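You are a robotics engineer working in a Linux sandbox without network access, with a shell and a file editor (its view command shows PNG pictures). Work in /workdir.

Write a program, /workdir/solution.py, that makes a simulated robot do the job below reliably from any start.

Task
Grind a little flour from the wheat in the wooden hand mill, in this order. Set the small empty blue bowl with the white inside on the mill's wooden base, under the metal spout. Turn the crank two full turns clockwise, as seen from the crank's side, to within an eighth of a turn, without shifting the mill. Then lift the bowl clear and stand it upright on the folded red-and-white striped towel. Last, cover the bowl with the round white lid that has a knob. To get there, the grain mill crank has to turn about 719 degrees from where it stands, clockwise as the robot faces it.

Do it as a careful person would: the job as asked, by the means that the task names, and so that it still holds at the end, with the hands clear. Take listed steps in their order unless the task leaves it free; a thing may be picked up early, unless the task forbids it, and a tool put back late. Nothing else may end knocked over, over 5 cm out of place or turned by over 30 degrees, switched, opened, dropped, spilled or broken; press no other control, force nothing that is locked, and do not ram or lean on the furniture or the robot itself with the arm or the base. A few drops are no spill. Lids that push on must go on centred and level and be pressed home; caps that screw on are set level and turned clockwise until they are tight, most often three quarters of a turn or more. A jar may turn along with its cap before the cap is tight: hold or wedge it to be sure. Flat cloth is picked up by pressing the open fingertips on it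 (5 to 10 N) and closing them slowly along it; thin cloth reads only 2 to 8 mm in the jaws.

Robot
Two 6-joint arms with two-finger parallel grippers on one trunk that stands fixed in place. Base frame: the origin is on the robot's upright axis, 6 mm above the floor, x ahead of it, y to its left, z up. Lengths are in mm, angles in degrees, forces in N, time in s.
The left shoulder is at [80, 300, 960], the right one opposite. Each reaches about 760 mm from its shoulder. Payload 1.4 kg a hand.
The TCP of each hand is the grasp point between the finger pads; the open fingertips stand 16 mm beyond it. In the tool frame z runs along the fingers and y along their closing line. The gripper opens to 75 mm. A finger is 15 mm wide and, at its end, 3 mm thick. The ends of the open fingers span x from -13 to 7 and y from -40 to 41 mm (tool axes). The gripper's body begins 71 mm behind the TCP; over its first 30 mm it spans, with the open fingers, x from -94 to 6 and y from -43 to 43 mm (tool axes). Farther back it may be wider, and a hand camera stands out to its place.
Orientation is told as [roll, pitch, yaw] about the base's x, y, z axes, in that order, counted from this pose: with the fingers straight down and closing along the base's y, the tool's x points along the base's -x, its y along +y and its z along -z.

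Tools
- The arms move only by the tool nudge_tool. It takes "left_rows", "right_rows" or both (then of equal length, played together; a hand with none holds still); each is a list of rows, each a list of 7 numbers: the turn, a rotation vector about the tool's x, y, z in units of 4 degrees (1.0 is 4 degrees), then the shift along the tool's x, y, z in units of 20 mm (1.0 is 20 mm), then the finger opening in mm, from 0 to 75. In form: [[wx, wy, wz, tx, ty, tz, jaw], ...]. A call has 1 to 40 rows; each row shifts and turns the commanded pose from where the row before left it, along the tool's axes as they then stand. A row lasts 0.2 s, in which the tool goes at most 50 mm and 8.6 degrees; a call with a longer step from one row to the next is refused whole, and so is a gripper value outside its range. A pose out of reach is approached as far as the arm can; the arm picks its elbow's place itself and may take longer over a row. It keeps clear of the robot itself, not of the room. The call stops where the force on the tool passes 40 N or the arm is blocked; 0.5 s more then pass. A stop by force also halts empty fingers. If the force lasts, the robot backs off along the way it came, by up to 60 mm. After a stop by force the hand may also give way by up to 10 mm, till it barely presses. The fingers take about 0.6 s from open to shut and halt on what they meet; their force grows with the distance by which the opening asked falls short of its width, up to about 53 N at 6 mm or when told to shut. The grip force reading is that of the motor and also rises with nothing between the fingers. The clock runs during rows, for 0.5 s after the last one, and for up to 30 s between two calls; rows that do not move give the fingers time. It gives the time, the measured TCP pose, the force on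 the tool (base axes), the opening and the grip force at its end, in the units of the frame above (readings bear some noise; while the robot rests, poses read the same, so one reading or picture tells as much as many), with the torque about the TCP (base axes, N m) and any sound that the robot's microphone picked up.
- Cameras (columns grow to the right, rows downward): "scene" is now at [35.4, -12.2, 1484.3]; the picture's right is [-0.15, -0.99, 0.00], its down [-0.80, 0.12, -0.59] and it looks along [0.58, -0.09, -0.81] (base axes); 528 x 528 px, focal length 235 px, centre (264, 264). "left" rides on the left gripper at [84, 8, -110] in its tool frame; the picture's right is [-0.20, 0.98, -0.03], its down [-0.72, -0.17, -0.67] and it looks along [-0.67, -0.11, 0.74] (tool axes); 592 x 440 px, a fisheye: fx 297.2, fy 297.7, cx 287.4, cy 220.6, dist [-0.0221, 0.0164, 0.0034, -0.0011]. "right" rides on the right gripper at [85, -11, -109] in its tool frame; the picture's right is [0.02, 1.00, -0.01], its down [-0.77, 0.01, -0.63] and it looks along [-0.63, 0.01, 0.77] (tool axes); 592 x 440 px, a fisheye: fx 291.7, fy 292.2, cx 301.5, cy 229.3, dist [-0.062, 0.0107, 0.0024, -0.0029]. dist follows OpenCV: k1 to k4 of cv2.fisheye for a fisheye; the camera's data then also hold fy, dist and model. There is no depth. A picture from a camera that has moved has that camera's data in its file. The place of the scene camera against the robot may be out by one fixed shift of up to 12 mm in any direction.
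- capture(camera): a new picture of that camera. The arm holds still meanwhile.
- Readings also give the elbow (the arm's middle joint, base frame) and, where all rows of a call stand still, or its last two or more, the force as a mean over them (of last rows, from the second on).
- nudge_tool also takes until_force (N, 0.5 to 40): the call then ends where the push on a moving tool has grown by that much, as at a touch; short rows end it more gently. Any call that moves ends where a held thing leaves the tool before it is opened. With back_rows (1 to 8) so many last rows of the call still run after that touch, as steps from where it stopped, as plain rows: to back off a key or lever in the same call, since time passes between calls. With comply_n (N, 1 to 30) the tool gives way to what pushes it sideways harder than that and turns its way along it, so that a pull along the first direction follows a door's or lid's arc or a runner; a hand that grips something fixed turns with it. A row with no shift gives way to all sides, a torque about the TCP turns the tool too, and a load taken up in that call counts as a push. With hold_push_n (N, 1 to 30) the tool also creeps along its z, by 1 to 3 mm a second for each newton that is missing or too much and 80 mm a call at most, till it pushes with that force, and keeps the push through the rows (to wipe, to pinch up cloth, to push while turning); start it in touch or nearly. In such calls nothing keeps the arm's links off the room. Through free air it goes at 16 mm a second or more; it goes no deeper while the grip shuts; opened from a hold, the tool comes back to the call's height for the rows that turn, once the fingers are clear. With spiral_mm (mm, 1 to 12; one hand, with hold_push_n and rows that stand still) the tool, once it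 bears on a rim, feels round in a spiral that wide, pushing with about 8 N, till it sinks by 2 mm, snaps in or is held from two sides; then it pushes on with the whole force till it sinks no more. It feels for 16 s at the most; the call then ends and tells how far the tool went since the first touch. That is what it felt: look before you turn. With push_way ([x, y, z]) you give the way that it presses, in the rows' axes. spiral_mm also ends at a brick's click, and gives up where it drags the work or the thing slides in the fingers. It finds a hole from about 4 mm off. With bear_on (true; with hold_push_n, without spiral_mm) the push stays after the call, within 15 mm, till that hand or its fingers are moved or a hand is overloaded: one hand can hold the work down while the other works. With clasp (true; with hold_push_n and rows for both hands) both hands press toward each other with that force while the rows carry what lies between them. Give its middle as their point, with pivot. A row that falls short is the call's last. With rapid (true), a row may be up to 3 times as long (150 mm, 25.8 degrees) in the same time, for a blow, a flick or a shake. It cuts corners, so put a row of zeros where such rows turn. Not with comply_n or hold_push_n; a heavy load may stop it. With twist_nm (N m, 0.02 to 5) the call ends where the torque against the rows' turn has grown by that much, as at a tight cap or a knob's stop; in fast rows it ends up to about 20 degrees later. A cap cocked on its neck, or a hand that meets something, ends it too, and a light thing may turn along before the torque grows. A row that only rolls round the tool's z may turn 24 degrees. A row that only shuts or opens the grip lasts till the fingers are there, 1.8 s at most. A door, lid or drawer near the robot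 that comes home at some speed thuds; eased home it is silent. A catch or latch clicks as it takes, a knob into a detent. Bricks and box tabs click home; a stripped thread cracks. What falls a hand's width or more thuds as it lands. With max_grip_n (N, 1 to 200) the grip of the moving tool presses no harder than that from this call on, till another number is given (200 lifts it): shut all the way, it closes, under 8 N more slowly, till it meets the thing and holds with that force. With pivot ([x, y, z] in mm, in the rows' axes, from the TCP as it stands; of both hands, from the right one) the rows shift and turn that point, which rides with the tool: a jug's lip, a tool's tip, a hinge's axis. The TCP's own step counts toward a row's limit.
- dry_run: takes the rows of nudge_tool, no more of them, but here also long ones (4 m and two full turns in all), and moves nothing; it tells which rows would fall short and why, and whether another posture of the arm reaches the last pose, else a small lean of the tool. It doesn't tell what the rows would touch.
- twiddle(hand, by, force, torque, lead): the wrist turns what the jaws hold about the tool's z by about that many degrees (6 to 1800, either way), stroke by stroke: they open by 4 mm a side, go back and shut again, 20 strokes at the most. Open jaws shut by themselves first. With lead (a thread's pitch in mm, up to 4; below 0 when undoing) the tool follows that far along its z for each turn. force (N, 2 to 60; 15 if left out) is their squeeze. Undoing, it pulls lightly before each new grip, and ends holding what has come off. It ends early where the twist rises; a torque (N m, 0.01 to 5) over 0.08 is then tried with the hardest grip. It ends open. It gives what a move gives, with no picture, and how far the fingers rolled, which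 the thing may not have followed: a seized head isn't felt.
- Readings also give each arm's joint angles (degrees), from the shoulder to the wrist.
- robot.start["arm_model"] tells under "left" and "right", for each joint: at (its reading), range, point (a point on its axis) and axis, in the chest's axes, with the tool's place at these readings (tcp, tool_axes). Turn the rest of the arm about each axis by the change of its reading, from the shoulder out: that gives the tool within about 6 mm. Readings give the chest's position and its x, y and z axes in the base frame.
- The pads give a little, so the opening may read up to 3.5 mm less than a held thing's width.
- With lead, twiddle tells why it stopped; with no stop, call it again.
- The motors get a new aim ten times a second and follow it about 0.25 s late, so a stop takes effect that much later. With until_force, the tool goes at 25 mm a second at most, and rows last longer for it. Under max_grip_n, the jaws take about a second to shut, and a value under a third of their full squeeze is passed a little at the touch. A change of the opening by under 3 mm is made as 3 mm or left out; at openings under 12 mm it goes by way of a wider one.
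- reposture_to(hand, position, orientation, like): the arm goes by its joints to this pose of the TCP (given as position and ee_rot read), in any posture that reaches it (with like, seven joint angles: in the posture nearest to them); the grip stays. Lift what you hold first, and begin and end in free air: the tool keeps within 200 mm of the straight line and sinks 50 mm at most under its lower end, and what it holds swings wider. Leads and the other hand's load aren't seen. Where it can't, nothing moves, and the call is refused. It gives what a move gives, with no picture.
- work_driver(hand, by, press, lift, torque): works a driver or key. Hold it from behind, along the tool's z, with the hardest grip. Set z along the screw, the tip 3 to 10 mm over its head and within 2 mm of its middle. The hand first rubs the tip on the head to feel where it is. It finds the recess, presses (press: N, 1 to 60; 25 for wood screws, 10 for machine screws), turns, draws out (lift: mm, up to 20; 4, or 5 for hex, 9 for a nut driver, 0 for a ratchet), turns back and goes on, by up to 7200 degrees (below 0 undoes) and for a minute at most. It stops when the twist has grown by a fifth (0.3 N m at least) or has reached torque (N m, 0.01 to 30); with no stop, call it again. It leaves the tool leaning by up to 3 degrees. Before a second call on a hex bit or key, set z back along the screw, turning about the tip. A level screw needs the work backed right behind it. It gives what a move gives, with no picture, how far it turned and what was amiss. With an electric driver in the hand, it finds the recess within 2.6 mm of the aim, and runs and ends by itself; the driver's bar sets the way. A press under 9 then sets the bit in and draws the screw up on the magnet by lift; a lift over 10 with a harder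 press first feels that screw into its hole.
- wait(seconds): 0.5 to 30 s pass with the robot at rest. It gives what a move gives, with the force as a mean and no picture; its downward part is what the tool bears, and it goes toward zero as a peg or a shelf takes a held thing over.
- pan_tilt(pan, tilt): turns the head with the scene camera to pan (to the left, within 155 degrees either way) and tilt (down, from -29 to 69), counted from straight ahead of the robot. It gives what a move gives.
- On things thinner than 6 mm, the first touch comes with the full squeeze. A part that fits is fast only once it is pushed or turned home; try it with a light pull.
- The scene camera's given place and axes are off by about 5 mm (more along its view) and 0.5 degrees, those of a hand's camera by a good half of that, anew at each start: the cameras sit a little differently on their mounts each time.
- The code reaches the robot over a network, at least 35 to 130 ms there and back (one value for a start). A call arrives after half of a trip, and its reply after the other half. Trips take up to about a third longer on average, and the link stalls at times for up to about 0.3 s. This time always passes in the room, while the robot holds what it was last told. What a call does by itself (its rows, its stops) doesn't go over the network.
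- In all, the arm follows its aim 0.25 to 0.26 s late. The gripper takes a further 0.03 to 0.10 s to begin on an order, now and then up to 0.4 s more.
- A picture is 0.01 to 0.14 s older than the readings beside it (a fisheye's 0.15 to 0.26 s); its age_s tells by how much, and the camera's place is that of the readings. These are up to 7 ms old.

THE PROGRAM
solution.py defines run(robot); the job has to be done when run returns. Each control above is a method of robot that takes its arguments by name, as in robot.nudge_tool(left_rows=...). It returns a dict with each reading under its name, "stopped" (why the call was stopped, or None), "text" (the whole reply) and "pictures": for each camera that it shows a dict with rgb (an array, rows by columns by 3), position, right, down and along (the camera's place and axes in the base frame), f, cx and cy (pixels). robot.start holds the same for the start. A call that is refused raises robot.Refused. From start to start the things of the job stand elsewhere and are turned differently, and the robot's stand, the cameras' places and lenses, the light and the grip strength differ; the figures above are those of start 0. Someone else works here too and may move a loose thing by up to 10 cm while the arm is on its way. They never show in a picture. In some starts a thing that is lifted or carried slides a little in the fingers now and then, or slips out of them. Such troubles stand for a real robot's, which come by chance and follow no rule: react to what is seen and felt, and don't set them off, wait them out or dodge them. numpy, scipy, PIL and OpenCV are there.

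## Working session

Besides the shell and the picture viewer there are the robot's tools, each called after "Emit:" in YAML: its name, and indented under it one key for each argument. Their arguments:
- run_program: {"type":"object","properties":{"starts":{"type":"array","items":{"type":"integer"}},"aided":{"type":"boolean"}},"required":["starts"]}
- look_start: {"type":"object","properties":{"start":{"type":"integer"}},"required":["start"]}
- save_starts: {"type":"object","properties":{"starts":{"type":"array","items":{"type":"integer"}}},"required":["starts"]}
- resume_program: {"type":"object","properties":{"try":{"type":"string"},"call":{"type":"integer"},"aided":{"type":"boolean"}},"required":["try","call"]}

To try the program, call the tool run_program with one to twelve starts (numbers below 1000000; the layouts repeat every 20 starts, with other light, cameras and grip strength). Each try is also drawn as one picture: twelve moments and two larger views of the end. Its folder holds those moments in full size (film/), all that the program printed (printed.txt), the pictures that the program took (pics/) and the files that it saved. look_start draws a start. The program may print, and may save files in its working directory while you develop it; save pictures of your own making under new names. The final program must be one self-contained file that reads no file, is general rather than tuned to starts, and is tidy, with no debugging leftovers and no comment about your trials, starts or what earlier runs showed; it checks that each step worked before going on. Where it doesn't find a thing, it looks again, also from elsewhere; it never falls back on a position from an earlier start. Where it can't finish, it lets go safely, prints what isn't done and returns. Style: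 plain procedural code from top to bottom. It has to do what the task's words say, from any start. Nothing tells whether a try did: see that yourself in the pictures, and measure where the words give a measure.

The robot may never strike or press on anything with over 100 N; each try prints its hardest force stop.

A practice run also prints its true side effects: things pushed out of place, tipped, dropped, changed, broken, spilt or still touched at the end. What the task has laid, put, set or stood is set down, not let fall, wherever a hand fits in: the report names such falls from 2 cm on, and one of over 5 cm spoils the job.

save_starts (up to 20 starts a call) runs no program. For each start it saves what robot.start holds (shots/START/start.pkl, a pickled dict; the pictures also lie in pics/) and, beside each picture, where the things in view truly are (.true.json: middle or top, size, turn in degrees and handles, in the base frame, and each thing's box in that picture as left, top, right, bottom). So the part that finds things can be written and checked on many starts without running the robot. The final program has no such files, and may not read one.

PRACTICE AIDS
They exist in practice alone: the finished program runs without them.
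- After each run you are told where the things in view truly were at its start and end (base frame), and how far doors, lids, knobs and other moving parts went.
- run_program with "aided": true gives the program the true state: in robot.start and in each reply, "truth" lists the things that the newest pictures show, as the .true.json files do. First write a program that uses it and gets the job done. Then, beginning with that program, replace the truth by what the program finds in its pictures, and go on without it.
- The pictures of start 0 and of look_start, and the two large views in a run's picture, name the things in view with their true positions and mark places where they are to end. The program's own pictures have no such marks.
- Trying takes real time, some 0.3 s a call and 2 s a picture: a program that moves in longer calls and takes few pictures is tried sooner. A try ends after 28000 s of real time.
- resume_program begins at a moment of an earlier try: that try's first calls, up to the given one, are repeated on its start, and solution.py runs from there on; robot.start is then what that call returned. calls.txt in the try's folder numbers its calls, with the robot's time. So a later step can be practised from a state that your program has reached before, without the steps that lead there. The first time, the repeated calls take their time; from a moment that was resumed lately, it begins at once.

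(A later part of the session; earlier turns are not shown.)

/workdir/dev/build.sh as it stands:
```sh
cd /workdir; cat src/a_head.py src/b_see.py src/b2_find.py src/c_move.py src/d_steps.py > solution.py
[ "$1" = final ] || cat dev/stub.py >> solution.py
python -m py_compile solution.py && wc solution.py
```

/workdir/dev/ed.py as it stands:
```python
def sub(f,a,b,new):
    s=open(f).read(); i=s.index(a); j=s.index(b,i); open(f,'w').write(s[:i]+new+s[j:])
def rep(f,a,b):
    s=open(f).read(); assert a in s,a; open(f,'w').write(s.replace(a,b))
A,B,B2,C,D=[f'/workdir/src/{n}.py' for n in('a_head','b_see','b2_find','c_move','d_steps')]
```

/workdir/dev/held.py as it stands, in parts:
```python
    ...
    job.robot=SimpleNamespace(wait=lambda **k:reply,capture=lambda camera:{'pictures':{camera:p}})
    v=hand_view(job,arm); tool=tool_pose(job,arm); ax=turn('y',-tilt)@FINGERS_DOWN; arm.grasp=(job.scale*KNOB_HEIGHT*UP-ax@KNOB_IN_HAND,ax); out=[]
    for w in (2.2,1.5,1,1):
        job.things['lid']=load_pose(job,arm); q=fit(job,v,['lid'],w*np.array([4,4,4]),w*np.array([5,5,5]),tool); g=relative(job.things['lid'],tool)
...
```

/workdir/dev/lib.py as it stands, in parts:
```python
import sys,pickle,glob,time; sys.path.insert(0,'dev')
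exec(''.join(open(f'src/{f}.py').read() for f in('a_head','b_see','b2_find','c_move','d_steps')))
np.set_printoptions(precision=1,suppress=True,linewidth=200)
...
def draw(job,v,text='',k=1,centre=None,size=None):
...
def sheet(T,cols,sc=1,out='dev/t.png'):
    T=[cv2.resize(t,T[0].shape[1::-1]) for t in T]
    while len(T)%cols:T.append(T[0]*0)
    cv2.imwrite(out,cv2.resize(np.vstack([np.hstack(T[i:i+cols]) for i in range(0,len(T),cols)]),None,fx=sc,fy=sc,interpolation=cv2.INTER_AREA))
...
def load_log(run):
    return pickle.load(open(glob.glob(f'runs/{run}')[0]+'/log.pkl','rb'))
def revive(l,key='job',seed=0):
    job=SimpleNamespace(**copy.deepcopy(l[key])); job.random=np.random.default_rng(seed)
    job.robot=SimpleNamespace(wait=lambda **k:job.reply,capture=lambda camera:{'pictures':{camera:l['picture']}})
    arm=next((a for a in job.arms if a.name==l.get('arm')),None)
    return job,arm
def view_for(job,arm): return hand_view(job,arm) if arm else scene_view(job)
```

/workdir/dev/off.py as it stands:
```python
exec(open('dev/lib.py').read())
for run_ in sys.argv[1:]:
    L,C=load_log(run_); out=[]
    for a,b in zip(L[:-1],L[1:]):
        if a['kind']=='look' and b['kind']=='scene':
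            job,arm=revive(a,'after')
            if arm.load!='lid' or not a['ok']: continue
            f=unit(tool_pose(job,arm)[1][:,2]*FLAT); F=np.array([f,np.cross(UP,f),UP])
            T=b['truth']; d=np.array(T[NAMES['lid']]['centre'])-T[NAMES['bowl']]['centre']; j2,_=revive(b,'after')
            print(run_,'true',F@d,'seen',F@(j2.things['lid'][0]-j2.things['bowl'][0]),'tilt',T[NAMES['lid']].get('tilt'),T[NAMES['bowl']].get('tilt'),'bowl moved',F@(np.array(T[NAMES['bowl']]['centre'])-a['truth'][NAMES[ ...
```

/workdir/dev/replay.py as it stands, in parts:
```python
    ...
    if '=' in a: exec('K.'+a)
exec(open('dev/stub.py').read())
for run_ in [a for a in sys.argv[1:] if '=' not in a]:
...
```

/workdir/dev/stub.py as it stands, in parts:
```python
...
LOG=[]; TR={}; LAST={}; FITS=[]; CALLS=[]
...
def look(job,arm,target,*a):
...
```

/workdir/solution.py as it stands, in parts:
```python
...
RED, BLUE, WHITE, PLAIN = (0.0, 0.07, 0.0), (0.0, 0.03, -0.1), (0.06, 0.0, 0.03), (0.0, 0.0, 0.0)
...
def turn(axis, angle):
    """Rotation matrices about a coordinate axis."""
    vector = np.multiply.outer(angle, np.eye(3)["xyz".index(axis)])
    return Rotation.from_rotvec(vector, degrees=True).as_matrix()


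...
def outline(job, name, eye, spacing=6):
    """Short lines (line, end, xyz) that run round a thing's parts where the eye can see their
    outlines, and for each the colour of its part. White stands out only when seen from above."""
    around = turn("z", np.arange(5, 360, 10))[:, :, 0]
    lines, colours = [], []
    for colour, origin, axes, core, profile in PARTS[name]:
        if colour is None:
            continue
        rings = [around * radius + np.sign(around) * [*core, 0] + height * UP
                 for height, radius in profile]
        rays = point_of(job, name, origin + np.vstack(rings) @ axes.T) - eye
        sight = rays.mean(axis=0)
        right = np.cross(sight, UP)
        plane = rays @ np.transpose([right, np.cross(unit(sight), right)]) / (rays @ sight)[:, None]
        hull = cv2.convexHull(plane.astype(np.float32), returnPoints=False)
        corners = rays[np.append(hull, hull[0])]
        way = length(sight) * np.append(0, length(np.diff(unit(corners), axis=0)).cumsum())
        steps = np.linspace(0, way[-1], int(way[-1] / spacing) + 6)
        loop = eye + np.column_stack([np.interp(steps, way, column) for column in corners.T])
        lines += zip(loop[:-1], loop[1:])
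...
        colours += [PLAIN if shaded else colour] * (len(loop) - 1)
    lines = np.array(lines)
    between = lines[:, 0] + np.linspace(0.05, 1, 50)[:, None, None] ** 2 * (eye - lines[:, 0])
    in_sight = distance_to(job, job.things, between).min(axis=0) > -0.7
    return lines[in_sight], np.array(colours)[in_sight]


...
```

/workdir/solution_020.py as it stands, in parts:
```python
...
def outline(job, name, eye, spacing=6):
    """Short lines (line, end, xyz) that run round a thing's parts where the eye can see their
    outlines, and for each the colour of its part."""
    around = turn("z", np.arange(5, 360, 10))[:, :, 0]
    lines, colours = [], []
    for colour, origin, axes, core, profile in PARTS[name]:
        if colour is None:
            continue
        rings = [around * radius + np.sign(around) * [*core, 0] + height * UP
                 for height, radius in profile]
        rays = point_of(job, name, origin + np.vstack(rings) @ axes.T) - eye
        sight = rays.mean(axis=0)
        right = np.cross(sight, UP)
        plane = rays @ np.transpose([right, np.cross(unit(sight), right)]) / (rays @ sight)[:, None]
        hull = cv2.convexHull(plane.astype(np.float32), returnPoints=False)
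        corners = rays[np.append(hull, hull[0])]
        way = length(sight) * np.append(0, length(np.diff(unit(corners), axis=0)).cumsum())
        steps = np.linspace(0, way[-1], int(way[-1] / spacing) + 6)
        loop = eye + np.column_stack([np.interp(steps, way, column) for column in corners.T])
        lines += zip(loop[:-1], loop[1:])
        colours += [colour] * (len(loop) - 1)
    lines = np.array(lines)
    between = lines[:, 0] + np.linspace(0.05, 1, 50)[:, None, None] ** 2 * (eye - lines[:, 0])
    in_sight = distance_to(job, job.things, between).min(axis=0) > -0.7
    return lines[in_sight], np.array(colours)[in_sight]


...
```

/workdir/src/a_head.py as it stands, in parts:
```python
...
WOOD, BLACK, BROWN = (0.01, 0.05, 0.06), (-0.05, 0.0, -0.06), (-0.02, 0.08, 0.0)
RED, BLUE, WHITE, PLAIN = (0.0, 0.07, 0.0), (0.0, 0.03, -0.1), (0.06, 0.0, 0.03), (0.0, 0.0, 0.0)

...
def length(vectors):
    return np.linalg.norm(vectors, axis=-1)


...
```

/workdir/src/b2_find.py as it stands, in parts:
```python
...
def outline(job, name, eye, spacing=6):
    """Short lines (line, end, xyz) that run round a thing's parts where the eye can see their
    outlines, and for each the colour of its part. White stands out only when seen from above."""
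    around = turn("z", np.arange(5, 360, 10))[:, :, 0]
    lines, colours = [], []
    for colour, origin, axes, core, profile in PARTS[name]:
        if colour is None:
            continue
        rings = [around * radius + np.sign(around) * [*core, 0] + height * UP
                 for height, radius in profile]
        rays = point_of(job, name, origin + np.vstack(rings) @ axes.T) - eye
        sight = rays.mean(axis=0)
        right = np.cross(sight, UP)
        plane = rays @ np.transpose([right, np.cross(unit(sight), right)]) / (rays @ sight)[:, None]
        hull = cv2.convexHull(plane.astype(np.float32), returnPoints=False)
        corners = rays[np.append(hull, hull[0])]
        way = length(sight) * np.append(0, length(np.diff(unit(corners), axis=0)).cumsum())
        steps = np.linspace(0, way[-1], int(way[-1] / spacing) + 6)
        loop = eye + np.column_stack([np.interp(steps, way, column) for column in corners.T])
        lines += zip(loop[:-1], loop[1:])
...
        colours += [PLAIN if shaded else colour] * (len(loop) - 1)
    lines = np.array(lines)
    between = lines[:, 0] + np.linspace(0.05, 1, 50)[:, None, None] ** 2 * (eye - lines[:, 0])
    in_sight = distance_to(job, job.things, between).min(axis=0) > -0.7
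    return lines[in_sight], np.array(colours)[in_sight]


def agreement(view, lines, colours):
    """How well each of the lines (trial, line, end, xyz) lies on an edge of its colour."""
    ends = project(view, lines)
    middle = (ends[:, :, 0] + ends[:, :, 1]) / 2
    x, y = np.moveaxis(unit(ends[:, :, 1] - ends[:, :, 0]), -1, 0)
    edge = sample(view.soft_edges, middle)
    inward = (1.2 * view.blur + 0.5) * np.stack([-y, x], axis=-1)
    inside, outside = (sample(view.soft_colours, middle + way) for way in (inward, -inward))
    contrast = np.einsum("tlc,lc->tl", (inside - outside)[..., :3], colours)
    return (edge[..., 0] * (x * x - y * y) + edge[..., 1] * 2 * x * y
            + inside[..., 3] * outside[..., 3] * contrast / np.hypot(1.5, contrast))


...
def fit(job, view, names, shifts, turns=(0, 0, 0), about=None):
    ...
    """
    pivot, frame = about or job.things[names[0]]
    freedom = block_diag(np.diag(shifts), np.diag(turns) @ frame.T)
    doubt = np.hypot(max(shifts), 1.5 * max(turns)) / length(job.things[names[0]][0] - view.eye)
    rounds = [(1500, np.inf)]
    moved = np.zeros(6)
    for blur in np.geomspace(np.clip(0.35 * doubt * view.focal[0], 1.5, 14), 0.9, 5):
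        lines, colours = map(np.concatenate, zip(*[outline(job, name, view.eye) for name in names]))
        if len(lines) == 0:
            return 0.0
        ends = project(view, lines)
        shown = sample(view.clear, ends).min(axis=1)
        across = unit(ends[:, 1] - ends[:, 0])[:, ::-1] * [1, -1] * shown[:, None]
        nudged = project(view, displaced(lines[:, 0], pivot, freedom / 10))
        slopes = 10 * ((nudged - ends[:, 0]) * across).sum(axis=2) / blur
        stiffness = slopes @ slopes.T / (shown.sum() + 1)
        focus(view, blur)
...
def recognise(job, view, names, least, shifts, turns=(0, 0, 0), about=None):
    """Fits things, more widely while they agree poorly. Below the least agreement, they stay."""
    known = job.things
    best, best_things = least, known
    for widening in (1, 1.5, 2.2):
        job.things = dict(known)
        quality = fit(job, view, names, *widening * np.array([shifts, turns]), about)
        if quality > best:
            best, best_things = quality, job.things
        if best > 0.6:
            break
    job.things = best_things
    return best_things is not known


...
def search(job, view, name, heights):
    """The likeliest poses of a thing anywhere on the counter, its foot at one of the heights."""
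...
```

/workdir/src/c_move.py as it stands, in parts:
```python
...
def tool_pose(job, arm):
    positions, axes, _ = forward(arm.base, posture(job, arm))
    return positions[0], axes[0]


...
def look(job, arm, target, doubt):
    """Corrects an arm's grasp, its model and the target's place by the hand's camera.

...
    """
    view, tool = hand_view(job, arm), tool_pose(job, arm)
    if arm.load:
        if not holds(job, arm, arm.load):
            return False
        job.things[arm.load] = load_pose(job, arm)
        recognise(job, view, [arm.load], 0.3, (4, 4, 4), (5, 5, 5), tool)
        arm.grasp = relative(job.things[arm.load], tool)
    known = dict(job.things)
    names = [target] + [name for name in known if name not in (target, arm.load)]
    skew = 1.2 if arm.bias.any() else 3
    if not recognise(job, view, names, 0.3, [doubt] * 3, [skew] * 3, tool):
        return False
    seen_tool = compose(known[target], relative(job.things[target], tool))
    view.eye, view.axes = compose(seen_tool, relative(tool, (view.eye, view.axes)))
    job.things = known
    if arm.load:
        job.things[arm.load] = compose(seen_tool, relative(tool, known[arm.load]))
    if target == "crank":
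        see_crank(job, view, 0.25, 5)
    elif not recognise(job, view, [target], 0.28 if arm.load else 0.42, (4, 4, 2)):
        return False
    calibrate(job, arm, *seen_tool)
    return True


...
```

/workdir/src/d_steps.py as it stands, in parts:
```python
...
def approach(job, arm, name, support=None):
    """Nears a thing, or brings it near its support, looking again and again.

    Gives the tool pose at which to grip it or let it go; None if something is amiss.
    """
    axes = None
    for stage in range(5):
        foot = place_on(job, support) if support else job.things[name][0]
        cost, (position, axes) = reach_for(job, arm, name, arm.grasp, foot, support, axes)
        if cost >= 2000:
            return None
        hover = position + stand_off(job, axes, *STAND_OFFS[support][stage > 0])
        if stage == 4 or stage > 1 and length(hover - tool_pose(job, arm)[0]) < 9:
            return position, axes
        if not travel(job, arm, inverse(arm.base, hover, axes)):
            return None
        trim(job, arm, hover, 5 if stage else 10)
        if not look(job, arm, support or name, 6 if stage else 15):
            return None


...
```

```bash
cd /workdir && sh dev/build.sh final; python dev/off.py 023_start{29919,22214,31012,31117}; grep -H "False" runs/023_*/trace.txt | cut -c1-220; head -12 runs/023_start22214/trace.txt | cut -c1-230; echo; grep -v "crank\b.*>\|stroke" runs/023_start31012/trace.txt | head -34 | cut -c1-230
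```

```text
 1052  6451 49526 solution.py
023_start29919 true [ 6.8 -3.9 51. ] seen [ 6.5 -1.8 55.7] tilt 2 2 bowl moved [ 0.  0. -1.]
023_start29919 true [-0.9 -0.3 52. ] seen [-1.5 -1.2 55.7] tilt 2 2 bowl moved [-0.9 -0.3 -1. ]
023_start29919 true [ 0.9  0.3 51. ] seen [ 0.   0.2 55.7] tilt 1 1 bowl moved [ 0.  0. -1.]
023_start22214 true [-5.4  0.5 50. ] seen [-3.6 -0.9 53.3] tilt 2 2 bowl moved [ 0.  0. -1.]
023_start22214 true [-5.9  2.5 49. ] seen [-6.7  0.7 53.3] tilt 2 2 bowl moved [-1.  -0.3 -1. ]
023_start31012 true [-5.1 -0.5 49. ] seen [-2.3 -0.  52.6] tilt 2 2 bowl moved [ 0.  0. -1.]
023_start31012 true [-0.3  1.  49. ] seen [ 2.6  2.4 52.6] tilt 0 0 bowl moved [ 0.  0. -1.]
023_start31012 true [-0.7 -1.2 49. ] seen [ 1.6  0.4 52.6] tilt 0 0 bowl moved [-0.3  1.  -1. ]
023_start31117 true [-2.9 -2.2 46. ] seen [ 0.1 -0.2 48.5] tilt 2 2 bowl moved [ 1.   0.1 -1. ]
023_start31117 true [ 5.   0.4 45. ] seen [ 6.9  2.3 48.5] tilt 1 1 bowl moved [0. 0. 0.]
023_start31117 true [ 2.1 -1.9 46. ] seen [ 3.7 -0.1 48.5] tilt 1 1 bowl moved [0. 0. 0.]
runs/023_start22214/trace.txt: [32@207] look left bowl False  d [0. 0. 0.] r [0. 0. 0.] | rel err [116.9 -28.3 135. ] lean 1/2 0.1s
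[0@5] scene True s 1.046 crank -0/0.6 0.93 bowl 1.23 [1. 1. 7.] lid 1.4 [5. 3. 6.] towel 1.37 [5. 0. 7.] mill 0.91 [3. 0. 6.] 51 25.9s
bowl>mill right cost 0.2 tilt 47 side 55 spot [0 0]
 [1@8] look right bowl True all 0.93, bowl 0.94 d [  3.  -20.4 -11.9] r [-2.5  5.1 -3.1] 2.1s
 [2@11] look right bowl True all 0.94, bowl 0.91 d [-0.2 -0.5 -0.9] r [0.  0.2 0.3] 1.9s
 approach [ 52.  30.  73.  24.  12. -11.] tip 0 gap 22 bias [ 7.6 -3.5  7.7] [-1.4  0.6  0.7  4.5 -0.9  2.8]
 @16 grip True 6.3 [ 2.8  0.1 -0.4] [-0.1 -1.2  0.2]
The right arm stopped: stopped in row 5 (right hand): the held thing left the tool; the commanded pose is now the measured one
 approach None  bias [ 7.6 -3.5  7.7] [-1.4  0.6  0.7  4.5 -0.9  2.8]
[3@25] scene True s 1.046 crank -0/0.6 0.93 bowl 1.14 [1. 1. 7.] lid 1.39 [5. 3. 6.] towel 1.35 [6. 0. 7.] mill 0.92 [2. 1. 7.] 9 3.3s
bowl>mill right cost 0.2 tilt 47 side 55 spot [0 0]
 [4@28] look right bowl True all 0.97, bowl 0.96 d [-1.6  0.7  0.2] r [-0.1 -0.1 -0.2] 1.9s
 [5@31] look right bowl True all 0.79, bowl 0.82 d [-1.1  2.4  0.2] r [0.  0.1 0.2] 1.7s

[0@5] scene True s 1.031 crank -1/0.6 0.76 bowl 1.14 [ 9. -0.  2.] lid 1.47 [13.  3.  2.] towel 1.34 [13.  2.  1.] mill 1.0 [12. -2.  0.] 51 33.8s
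bowl>mill right cost 1.3 tilt 59 side 55 spot [0 0]
 [1@8] look right bowl True all 0.88, bowl 0.93 d [7.4 1.3 5.7] r [-1.  -2.4 -2.4] 1.7s
 [2@11] look right bowl True all 0.78, bowl 0.81 d [-2.4  1.2  0.7] r [-0.1  0.7 -0.5] 1.7s
 approach [ 44.  30.  86.   6.   0. -13.] tip 0 gap 16 bias [-1.6  9.2  3.1] [ 0.1  0.  -0.2 -0.2  3.6 -0.1]
 @15 grip True 9.2 [ 3.6 -1.2 -1.6] [ 0.3 -1.  -0. ]
 [3@21] look right mill True bowl 0.55, bowl 0.52, bowl 0.55, all 0.55, all 0.55, all 0.53, mill 0.30, mill 0.29, mill 0.29 d [-5.4 -6.5  5.9] r [-0.7 -0.5  0.2] | rel err [-11.8  -8.8  10.4] lean 4/5 6.9s
 [4@24] look right mill True bowl 0.50, bowl 0.49, bowl 0.48, all 0.62, mill 0.47, mill 0.47, mill 0.47 d [  4.5 -10.   -2.1] r [0.5 0.5 0.8] | rel err [ -7.  -18.9   6.5] lean 3/2 4.2s
 [5@30] look right mill True bowl 0.74, all 0.62, mill 0.57, mill 0.58, mill 0.55 d [ 1.9  3.7 -1.7] r [ 0.2 -0.4  0.3] | rel err [ -6.1 -11.5   4.2] lean 0/2 3.1s
 approach [ 30.  47.  56.  17.  10. -12.] tip 0 gap 17 bias [-2.9 -0.7  1.8] [-0.5 -0.2 -0.3 -0.4  2.1 -1.3]
 @38 lower [-2.  2. 20.] [-1.  0. 19.] [-0. -0. 14.] [ 0. -0.  9.] [1. 0. 5.] [1. 1. 6.] [1. 0. 6.] [1. 0. 6.] [ 0.5 -1.7 -0.1]
[6@42] scene True s 1.031 crank 0/0.7 0.75 bowl 1.15 [11.  0.  1.] lid 1.46 [13.  3.  2.] towel 1.41 [13.  1.  1.] mill 0.99 [ 9. -1.  1.] 9 2.6s
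bowl>mill right cost 1.4 tilt 59 side 55 spot [0 0]
 [7@45] look right bowl True all 0.86, bowl 0.81 d [ 2.1 14.4 -1.1] r [-0.   0.1 -0.8] 1.8s
 [8@48] look right bowl True all 0.75, bowl 0.66 d [-0.6  0.2 -0.3] r [ 0.1 -0.2 -0.3] 1.5s
 approach [ 27.  45.  55.  22.  -5. -15.] tip 0 gap 16 bias [-1.5 10.1  2.3] [ 0.2  0.1 -0.3 -0.9  3.6 -0.4]
 @54 grip True 7.0 [ 1.2 -3.  -1. ] [-0.7  0.8 -0.1]
 [9@59] look right mill True bowl 0.48, bowl 0.48, bowl 0.44, all 0.66, mill 0.69 d [ 1.5 -0.4 -2.1] r [-0.  -0.   0.2] | rel err [11.1  2.8  0.1] lean 1/4 2.9s
 [10@63] look right mill True bowl 0.49, bowl 0.49, bowl 0.46, all 0.76, mill 0.64 d [-1.   1.3 -0.1] r [0.1 0.  0.1] | rel err [16.5  0.2  1.3] lean 0/3 2.7s
 approach [29. 43. 58. 22.  8. -9.] tip 0 gap 20 bias [-1.3  9.8  1. ] [ 0.2  0.2 -0.3 -1.1  3.4 -0.5]
 @72 lower [-1.  1. 23.] [-1. -0. 18.] [-0. -0. 14.] [ 1. -0. 10.] [0. 0. 6.] [1. 1. 3.] [1. 1. 3.] [2. 1. 3.] [1. 1. 3.] [ 0.9 -1.9 -0.1]
[11@77] scene True s 1.031 crank 0/0.8 0.75 bowl 1.14 [11. -0.  1.] lid 1.46 [13.  3.  2.] towel 1.41 [13.  1.  1.] mill 1.01 [ 9. -1.  1.] 9 3.1s
crank right 6.4 (70, 30)
[22@151] scene True s 1.031 crank 717/717.7 0.72 bowl 1.13 [11.  0.  1.] lid 1.47 [13.  3.  2.] towel 1.41 [13.  1.  1.] mill 1.01 [ 9. -1.  1.] 9 3.1s
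bowl>towel left cost 5.8 tilt 62 side 55 spot [-14.  -0.]
 [23@154] look left bowl True all 0.91, bowl 0.89 d [14.8  2.  -6. ] r [ 5.7  1.6 -1.8] 1.8s
 [24@158] look left bowl True all 0.73, bowl 0.78 d [-1.4 -2.2 -0.6] r [ 0.2 -0.1  0.1] 1.7s
 approach [-30.  45.  56.  15. -15. -28.] tip 0 gap 25 bias [15.7 -7.3  9.8] [-0.1  0.8  0.3  1.9 -0.8  4.7]
 @161 grip True 10.5 [ 2.3 -6.3 -2.1] [-1.5 -0.3 -0.9]
 [25@168] look left towel True bowl 0.80, all 0.92, towel 0.83 d [ 3.6  1.6 -1.1] r [-0.6  0.1  0.1] | rel err [-5.6  0.7  1. ] lean 2/1 1.7s
 [26@173] look left towel True bowl 0.76, all 0.89, towel 0.90 d [-0.6  1.3  1.7] r [ 0.1 -0.6  0.5] | rel err [-6.1 -0.5  1.1] lean 3/4 1.9s
 approach [ -7.  45.  59.  14.   9. -17.] tip 0 gap 18 bias [16.4 -6.4  8.4] [ 0.2  0.8  0.2  1.3 -0.9  4.1]
 @180 lower [-0. -1. 17.] [ 0. -1. 16.] [ 1. -1.  9.] [ 3. -1.  7.] [ 4. -2.  4.] [ 3. -1.  3.] [ 3. -0.  3.] [-0.7 -1.9  0.2]
[27@184] scene True s 1.031 crank 717/717.8 0.73 bowl 1.11 [16.  2. -1.] lid 1.47 [12.  3.  2.] towel 1.34 [12.  0.  1.] mill 1.06 [ 9. -1.  1.] 9 2.9s
```

```bash
cd /workdir && cat dev/show.py; sed -n 13,24p runs/023_start22214/trace.txt | cut -c1-230; cat > dev/show2.py <<'E'
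exec(open('dev/lib.py').read())
T=[]
for a in sys.argv[1:]:
    name,_,ids=a.partition(':'); L,C=load_log(name)
    for i in map(int,ids.split(',')):
        job,arm=revive(L[i],'after'); T.append(draw(job,view_for(job,arm),f'{name} {i}'))
sheet(T,3,.85,'dev/t.jpg')
E
python dev/show2.py 023_start31012:3,4,5,9,10 019_start13414:4
```

```text
exec(open('dev/lib.py').read())
T=[]
for a in sys.argv[3:]:
    run,ids=a.split(':'); L,C=load_log(run)
    for i in ids.split(','):
        job,arm=revive(L[int(i)],'after'); v=view_for(job,arm)
        if arm and arm.load: job.things[arm.load]=load_pose(job,arm)
        T.append(draw(job,v,f'{run} {i}') if arm else draw(job,v,f'{run} {i}',3,point_of(job,'mill',[0,80,60]),(592,440)))
sheet(T,int(sys.argv[1]),float(sys.argv[2]))
 approach [ 48.  33.  70.  25.   9. -13.] tip 0 gap 22 bias [ 6.3 -1.4  8.2] [-1.2  0.6  0.7  4.6 -0.7  2.9]
 @36 grip True 10.0 [3.4 0.  1.3] [ 0.1 -1.1 -0.2]
 [6@41] look right mill True bowl 0.84, all 0.87, mill 0.72 d [1.7 3.  0.5] r [ 0.4 -0.1  0.3] | rel err [-0.6 -0.2  1.7] lean 5/6 2.2s
 [7@44] look right mill True bowl 0.76, all 0.87, mill 0.73 d [-0.8 -0.1  1.4] r [ 0.1 -0.1 -0.2] | rel err [3.6 0.1 3.2] lean 1/4 2.1s
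 approach [ 34.  31.  68.  30.  10. -18.] tip 0 gap 16 bias [ 7.  -0.4  8.6] [-1.1  0.6  0.6  4.3 -0.9  3. ]
 @49 lower [ 2.  2. 10.] [1. 1. 7.] [3. 1. 6.] [2. 1. 5.] [1. 0. 5.] [-0.  -0.7 -0.2]
[8@53] scene True s 1.046 crank -0/0.7 0.93 bowl 1.15 [2. 0. 6.] lid 1.39 [5. 3. 6.] towel 1.4 [5. 1. 7.] mill 0.91 [2. 0. 7.] 9 2.7s
crank right 2.7 (60, 0)
 [9@56] look right crank True all 0.79, crank 1.18 d [-5.3  2.7 -0.7] r [ 0.2 -0.9 -0.3] crank -0>1/0.7 1.7s
 [10@59] look right crank True all 0.86, crank 1.05 d [3.4 1.6 0. ] r [0.2 0.1 0.5] crank 1>1/0.7 1.6s
 [11@63] look right crank True all 0.89, crank 1.01 d [ 0.9  0.4 -0.5] r [ 0.  -0.6  0.1] crank 1>1/0.7 1.6s
   stroke True 90 felt 91 w 25.6 25.6 F [-1.4, -1.0, 4.3] mill [582.3 -71.6]
```

View /workdir/dev/t.jpg

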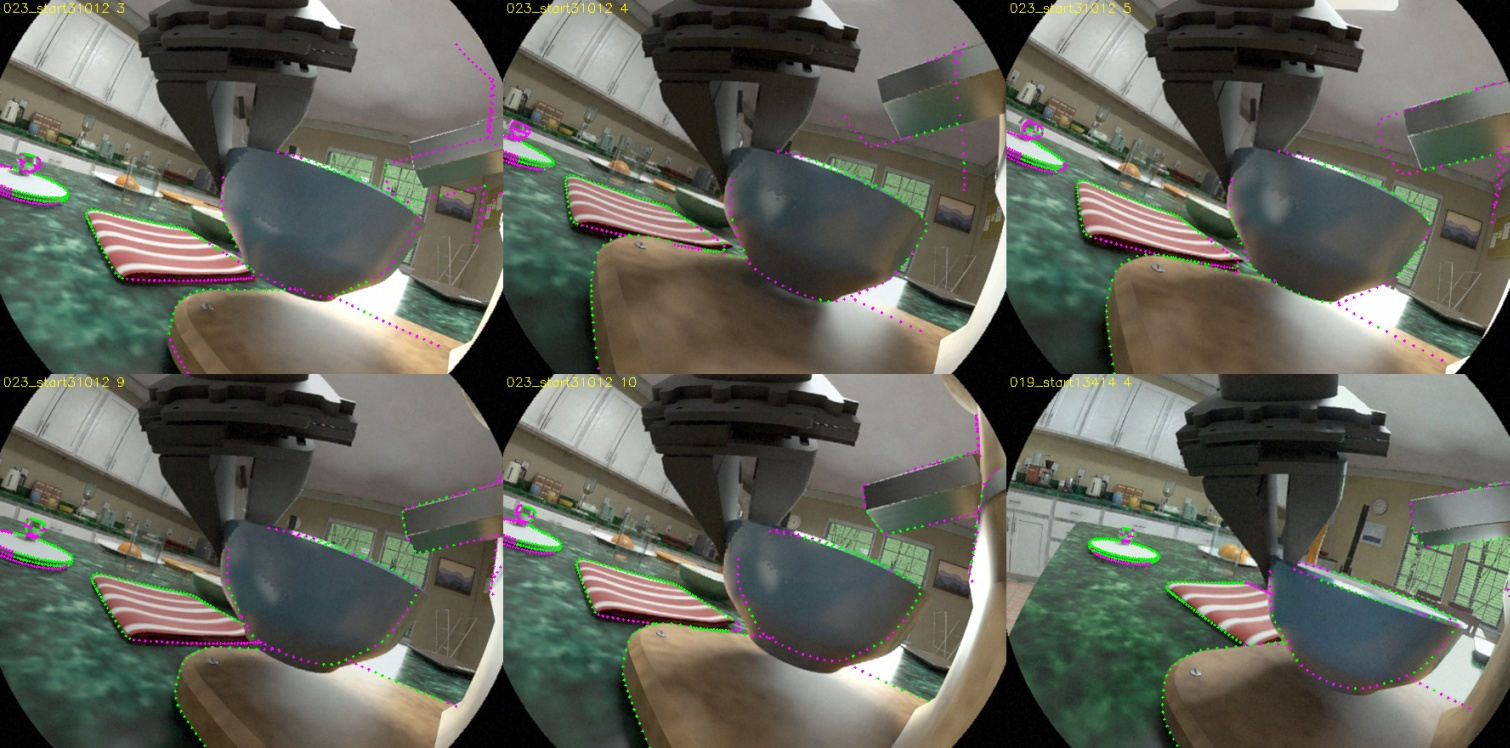

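```bash
cd /workdir && cat > dev/loaded.py <<'E'
import sys,re
VAR={'base':[],
 'd6':[],
 'half':[('* contrast / np.hypot(1.5, contrast))','* contrast / np.hypot(1.5, contrast) * (0.5 if view.dist else 1))')],
 'ldhalf':[('        if len(lines) == 0:','        colours = colours * (0.3 if len(names)==1 and about else 1)\n        if len(lines) == 0:')],
 'ldnone':[('        if len(lines) == 0:','        colours = colours * (0 if len(names)==1 and about else 1)\n        if len(lines) == 0:')],
 'tight':[('0.3, (4, 4, 4), (5, 5, 5), tool','0.3, (2.5, 2.5, 2.5), (3, 3, 3), tool')],
 'dark':[('(0.0, 0.03, -0.1)','(-0.03, 0.03, -0.1)')],
 'hi':[('if best > 0.6:','if best > 0.75:')],
}
tag=sys.argv[1]
def patch(s):
    for v in tag.split('+'):
        for a,b in VAR[v]: assert a in s,a; s=s.replace(a,b)
    return s
exec(open('dev/lib.py').read().replace("exec(''.join(","exec(patch(''.join(").replace("'d_steps')))","'d_steps'))))"))
exec(open('dev/stub.py').read())
R={}
for name in [f.split('/')[1] for f in sorted(glob.glob('runs/01[029]*/log.pkl')+glob.glob('runs/023*/log.pkl'))]:
    L,C=load_log(name); prev=None
    for i,l in enumerate(L):
        job,arm=revive(l)
        if not arm or not arm.load or l['target'] not in sys.argv[2] or not l['ok']: prev=None; continue
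        if prev: job.things,arm.base,arm.bias,arm.grasp=prev
        TR.update(l['truth']); LAST['picture']=None; buf=io.StringIO()
        with contextlib.redirect_stdout(buf): ok=look(job,arm,l['target'],6 if 'd6' in tag else l['doubt'][0])
        prev=job.things,arm.base,arm.bias,arm.grasp
        m=re.search(r'rel err \[(.*?)\] lean (\d+)/(\d+)',buf.getvalue()); LOG.clear()
        R.setdefault(l['target'],[]).append([*np.array(m.group(1).split(),float),int(m.group(2))-int(m.group(3)),ok,int(name[9:]),i])
for k,v in R.items():
    v=np.array(v); e=length(v[:,:3]); print(tag,k,len(v),'fails',(v[:,4]==0).sum(),'mean',v[:,:4].mean(0),'rms',np.sqrt((v[:,:4]**2).mean(0)),'worst',*[f'{v[j,5]:.0f}:{v[j,6]:.0f}={e[j]:.0f}' for j in np.argsort(-e)[:5]])
E
printf '%s\n' base d6 d6+half d6+ldhalf d6+ldnone d6+tight | xargs -P2 -I{} python dev/loaded.py {} mill
```

```text
d6 mill 44 fails 0 mean [ 1.5  0.9  0.4 -0.5] rms [4.6 1.7 1.4 1.1] worst 31012:10=14 22:4=11 22:3=10 31012:4=10 13414:5=10
base mill 44 fails 0 mean [ 1.3  0.8  0.5 -0.5] rms [4.5 1.7 1.8 1.1] worst 31012:10=15 22:4=11 22:3=10 13414:5=10 13414:4=9
d6+ldhalf mill 44 fails 0 mean [-0.4  0.1  0.4 -0.3] rms [2.4 1.1 1.4 1.1] worst 29:4=8 28:3=6 29:3=6 31012:10=6 28:4=5
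d6+half mill 44 fails 0 mean [ 0.1  0.1  0.2 -0.3] rms [2.7 1.1 1.4 1.2] worst 29:4=7 31012:10=7 22:4=7 31012:9=6 28:3=5
d6+ldnone mill 44 fails 0 mean [ 0.4 -0.2 -0.4  0.5] rms [3.6 1.5 2.  1.5] worst 33:3=11 33:4=11 29:4=10 25:3=8 25:4=7
d6+tight mill 44 fails 0 mean [ 0.2  0.2  0.4 -0.5] rms [3.3 1.3 1.4 1. ] worst 22:4=10 22:3=9 29:4=8 31012:10=6 29:3=5
```

```bash
cd /workdir && printf '%s\n' base d6+ldhalf | xargs -P2 -I{} python dev/loaded.py {} bowl,towel
```

```text
base towel 48 fails 0 mean [-3.7 -1.6  1.2 -0.4] rms [4.6 4.8 2.2 1.7] worst 29919:20=29 29919:19=21 9010:19=10 9010:20=10 58:19=10
base bowl 65 fails 0 mean [ 1.6 -0.1  0.5  0. ] rms [3.  1.4 2.  1.3] worst 30:24=13 31117:29=9 13414:26=8 31012:31=7 26:28=6
d6+ldhalf towel 48 fails 0 mean [-3.3  0.3  0.9 -0.4] rms [4.4 3.4 2.4 1.6] worst 58:25=21 58:24=16 58:19=10 9010:19=10 9010:20=10
d6+ldhalf bowl 65 fails 0 mean [ 1.8 -0.1  0.4 -0.1] rms [2.8 1.4 1.6 1.2] worst 31117:29=9 31012:31=8 13414:26=7 26:28=6 22:25=6
```

```bash
cd /workdir && cat > /tmp/e.py <<'E'
exec(open('dev/ed.py').read())
rep(C,'''        recognise(job, view, [arm.load], 0.3, (4, 4, 4), (5, 5, 5), tool)
''','''        # Seen from so low, the load is shaded and mirrors the room, so its colours count less.
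        faded = SimpleNamespace(**dict(vars(view), lab=0.3 * view.lab))
        recognise(job, faded, [arm.load], 0.3, (4, 4, 4), (5, 5, 5), tool)
''')
E
python /tmp/e.py; python dev/held.py
cat > dev/seeds.py <<'E'
exec(open('dev/lib.py').read())
exec(open('dev/stub.py').read())
import re
for a in sys.argv[2:]:
    name,_,i=a.partition(':'); l=load_log(name)[0][int(i)]; out=[]
    for seed in range(10):
        job,arm=revive(l,seed=seed); TR.update(l['truth']); LAST['picture']=None; buf=io.StringIO()
        with contextlib.redirect_stdout(buf): ok=look(job,arm,l['target'],float(sys.argv[1]))
        out.append(f"{length(np.array(re.search(r'rel err .(.*?)]',buf.getvalue()).group(1).split(),float)):.0f}"+('' if ok else '!'))
    print(sys.argv[1],a,*out)
E
printf '%s\n' 15 6 | xargs -P2 -I{} python dev/seeds.py {} 023_start31012:3 023_start22214:6 019_start13414:3 010_start26:28
```

```text
188 | tool 67 | 0.80 [6.  3.4 0.4] t55 | 0.80 [5.9 3.4 0.5] t55 | 0.81 [5.7 3.8 0.4] t55 | 0.79 [5.9 3.3 0.5] t55
191 | tool 68 | 0.78 [5.3 3.5 0.5] t55 | 0.78 [5.6 3.4 0.5] t55 | 0.79 [5.5 3.3 0.5] t55 | 0.79 [5.2 3.2 0.5] t55
220 | tool 69 | 0.18 [-2.7 12.1  7.2] t55 | 0.18 [-0.7 12.9  7.2] t55 | 0.47 [ 1.3  3.5 -0.4] t70 | 0.48 [ 1.8  3.  -0.3] t70
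261 | tool 69 | 0.20 [11.6 17.   7.8] t58 | 0.17 [-0.1 -0.4  6.9] t69 | 0.52 [5.6 3.3 0.2] t69 | 0.52 [5.7 2.8 0.2] t69
291 | tool 69 | 0.19 [-2.2 13.   5.8] t54 | 0.33 [-1.5 -0.5  1.6] t68 | 0.51 [ 4.9  3.5 -0.1] t70 | 0.52 [5.4 3.5 0. ] t70
320 | tool 70 | 0.17 [10.  12.6  4. ] t56 | 0.21 [ 0.8 12.2  6.5] t54 | 0.45 [ 3.8  3.2 -0.3] t70 | 0.45 [ 3.8  3.1 -0.2] t70
6 023_start31012:3 1 0 1 1 1 1 1 1 1 1
6 023_start22214:6 2 2 2 2 2 1 2 2 2 2
6 019_start13414:3 3 3 3 2 3 3 3 3 3 3
6 010_start26:28 6 6 7 7 6 7 6 7 7 7
15 023_start31012:3 22 11 22 1 21 1 11 1 1 1
15 023_start22214:6 2 2 2 2 2 2 17 2 2 23
15 019_start13414:3 3 3 3 3 23 3 3 3 3 3
15 010_start26:28 6 7 7 7 6 7 6 7 7 7
```

```bash
cd /workdir && cat > /tmp/e.py <<'E'
exec(open('dev/ed.py').read())
rep(D,'6 if stage else 15):','6 if stage or support else 15):')
E
python /tmp/e.py; sed -i 's/v=hand_view(job,arm); tool/v=hand_view(job,arm); v.lab*=.3; tool/; s/for w in (2.2,1.5,1,1)/for w in (2.2,1.5,1,1,1)/' dev/held.py; python dev/held.py
cp src/b2_find.py /tmp/keep.py; sed -i 's/\[:, 2\] > 0$/[:, 2] > 9e9/' src/b2_find.py; diff /tmp/keep.py src/b2_find.py; python dev/held.py; cp /tmp/keep.py src/b2_find.py
```

```text
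188 | tool 67 | 0.60 [5.6 4.  0.5] t55 | 0.63 [5.3 3.9 0.5] t55 | 0.62 [5.5 3.7 0.4] t55 | 0.59 [5.3 3.2 0.5] t55 | 0.62 [5.4 3.8 0.4] t55
191 | tool 68 | 0.59 [5.2 3.5 0.5] t55 | 0.59 [5.3 3.5 0.5] t55 | 0.59 [5.1 3.4 0.5] t55 | 0.59 [4.9 3.3 0.6] t55 | 0.59 [5.2 3.2 0.4] t55
220 | tool 69 | 0.19 [ 1.3 13.4  3.9] t53 | 0.14 [1.4 9.2 4.2] t54 | 0.47 [ 1.3  3.5 -0.4] t70 | 0.48 [ 1.8  3.  -0.3] t70 | 0.47 [ 1.6  3.  -0.3] t70
261 | tool 69 | 0.14 [6.8 9.8 6.3] t57 | 0.17 [-0.1 -0.4  6.9] t69 | 0.52 [5.6 3.3 0.2] t69 | 0.52 [5.7 2.8 0.2] t69 | 0.52 [5.5 3.4 0.1] t69
291 | tool 69 | 0.15 [ 3.3 11.4  2.5] t53 | 0.33 [-1.5 -0.5  1.6] t68 | 0.51 [ 4.9  3.5 -0.1] t70 | 0.52 [5.4 3.5 0. ] t70 | 0.52 [5.3 3.2 0. ] t70
320 | tool 70 | 0.15 [6.  9.3 1.7] t52 | 0.11 [ 4.1 10.   8.6] t58 | 0.45 [ 3.8  3.2 -0.3] t70 | 0.45 [ 3.8  3.1 -0.2] t70 | 0.35 [0.5 1.2 1.7] t68
23c23
<         shaded = colour == WHITE and sight @ job.things[name][1][:, 2] > 0
---
>         shaded = colour == WHITE and sight @ job.things[name][1][:, 2] > 9e9
188 | tool 67 | 0.60 [5.6 4.  0.5] t55 | 0.63 [5.3 3.9 0.5] t55 | 0.62 [5.5 3.7 0.4] t55 | 0.59 [5.3 3.2 0.5] t55 | 0.62 [5.4 3.8 0.4] t55
191 | tool 68 | 0.59 [5.2 3.5 0.5] t55 | 0.59 [5.3 3.5 0.5] t55 | 0.59 [5.1 3.4 0.5] t55 | 0.59 [4.9 3.3 0.6] t55 | 0.59 [5.2 3.2 0.4] t55
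220 | tool 69 | 0.17 [-1.6 12.4  4. ] t53 | 0.15 [0.9 8.8 4. ] t53 | 0.46 [ 1.5  3.2 -0.3] t70 | 0.46 [ 1.7  3.  -0.3] t70 | 0.46 [ 1.6  3.4 -0.3] t70
261 | tool 69 | 0.12 [ 5.5 10.   5.4] t56 | 0.13 [ 5.  10.1  6.2] t56 | 0.50 [5.8 3.2 0.2] t69 | 0.51 [5.5 2.9 0.3] t69 | 0.52 [5.3 3.2 0.2] t69
291 | tool 69 | 0.14 [ 4.1 11.1  2.5] t54 | 0.10 [10.   0.2  5.2] t56 | 0.49 [ 5.2  3.7 -0.1] t70 | 0.51 [5.6 3.6 0.1] t70 | 0.49 [5.3 3.4 0. ] t70
320 | tool 70 | 0.16 [6.2 8.6 1.4] t52 | 0.09 [3.4 8.8 5.9] t55 | 0.44 [ 3.8  3.4 -0.2] t70 | 0.46 [ 4.1  3.1 -0.2] t70 | 0.48 [ 4.1  3.3 -0.2] t70
```

```bash
cd /workdir && cat > dev/seeds2.py <<'E'
exec(open('dev/lib.py').read())
for name in sys.argv[1:]:
    L,C=load_log(name)
    for i,l in enumerate(L):
        job,arm=revive(l)
        if not arm or arm.load or l['doubt'][0]<10: continue
        ref=tool_pose(*revive(l,'after'))[0]-revive(l,'after')[0].things[l['target']][0]; out=[]
        for seed in range(4):
            job,arm=revive(l,seed=seed+1); ok=look(job,arm,l['target'],15)
            out.append(length(tool_pose(job,arm)[0]-job.things[l['target']][0]-ref) if ok else 99)
        print(name,i,l['target'],np.round(out),'BAD' if max(out)>9 else '',flush=True)
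E
python dev/seeds2.py 023_start{29919,22214} 019_start9010 012_start52 010_start{29,31,33} > /tmp/a.txt & python dev/seeds2.py 023_start{31012,31117} 019_start13414 012_start58 010_start{23,30} > /tmp/b.txt; wait; cat /tmp/a.txt /tmp/b.txt | wc -l; grep -h BAD /tmp/a.txt /tmp/b.txt
```

```text
68
```

```bash
cd /workdir && cat > /tmp/e.py <<'E'
exec(open('dev/ed.py').read())
rep(B2,'''        shaded = colour == WHITE and sight @ job.things[name][1][:, 2] > 0
        colours += [PLAIN if shaded else colour] * (len(loop) - 1)
''','''        colours += [colour] * (len(loop) - 1)
''')
rep(B2,' White stands out only when seen from above.','')
E
python /tmp/e.py; awk 'length>100' src/*.py; sh dev/build.sh final; diff solution_020.py solution.py; cp solution.py solution_024.py
cat > dev/moved.py <<'E'
_approach2=approach; DONE=set()
def approach(job,arm,name,support=None):
    t=support or name
    if t!='mill' and (name,support) not in DONE:
        DONE.add((name,support)); r=np.random.default_rng(int(job.scale*1e6)+len(DONE))
        d=turn('z',r.uniform(0,360))[:,0]*(r.uniform(20,45) if support=='bowl' else r.uniform(30,100))
        job.things[t]=job.things[t][0]+d,job.things[t][1]; print('DISPLACED',t,d)
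    return _approach2(job,arm,name,support)
E
sh dev/build.sh; cat dev/moved.py >> solution.py
```

```text
 1053  6453 49566 solution.py
545a546,550
> def holds(job, arm, name):
>     low, high = GRIP_WIDTH[name]
>     return low < job.reply[arm.name + "_width"] < high
> 
> 
563c568
<     The hand may be off by about doubt. False unless load and target are where they should be.
---
>     The hand may be off by about doubt. False if the load is lost or the target is not there.
567,568c572
<         job.things[arm.load] = load_pose(job, arm)
<         if not recognise(job, view, [arm.load], 0.3, (4, 4, 4), (5, 5, 5), tool):
---
>         if not holds(job, arm, arm.load):
569a574,577
>         job.things[arm.load] = load_pose(job, arm)
>         # Seen from so low, the load is shaded and mirrors the room, so its colours count less.
>         faded = SimpleNamespace(**dict(vars(view), lab=0.3 * view.lab))
>         recognise(job, faded, [arm.load], 0.3, (4, 4, 4), (5, 5, 5), tool)
826,830d833
< def holds(job, arm, name):
<     low, high = GRIP_WIDTH[name]
<     return low < job.reply[arm.name + "_width"] < high
< 
< 
848c851
<         if not look(job, arm, support or name, 6 if stage else 15):
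---
>         if not look(job, arm, support or name, 6 if stage or support else 15):
 1134  6767 54868 solution.py
```

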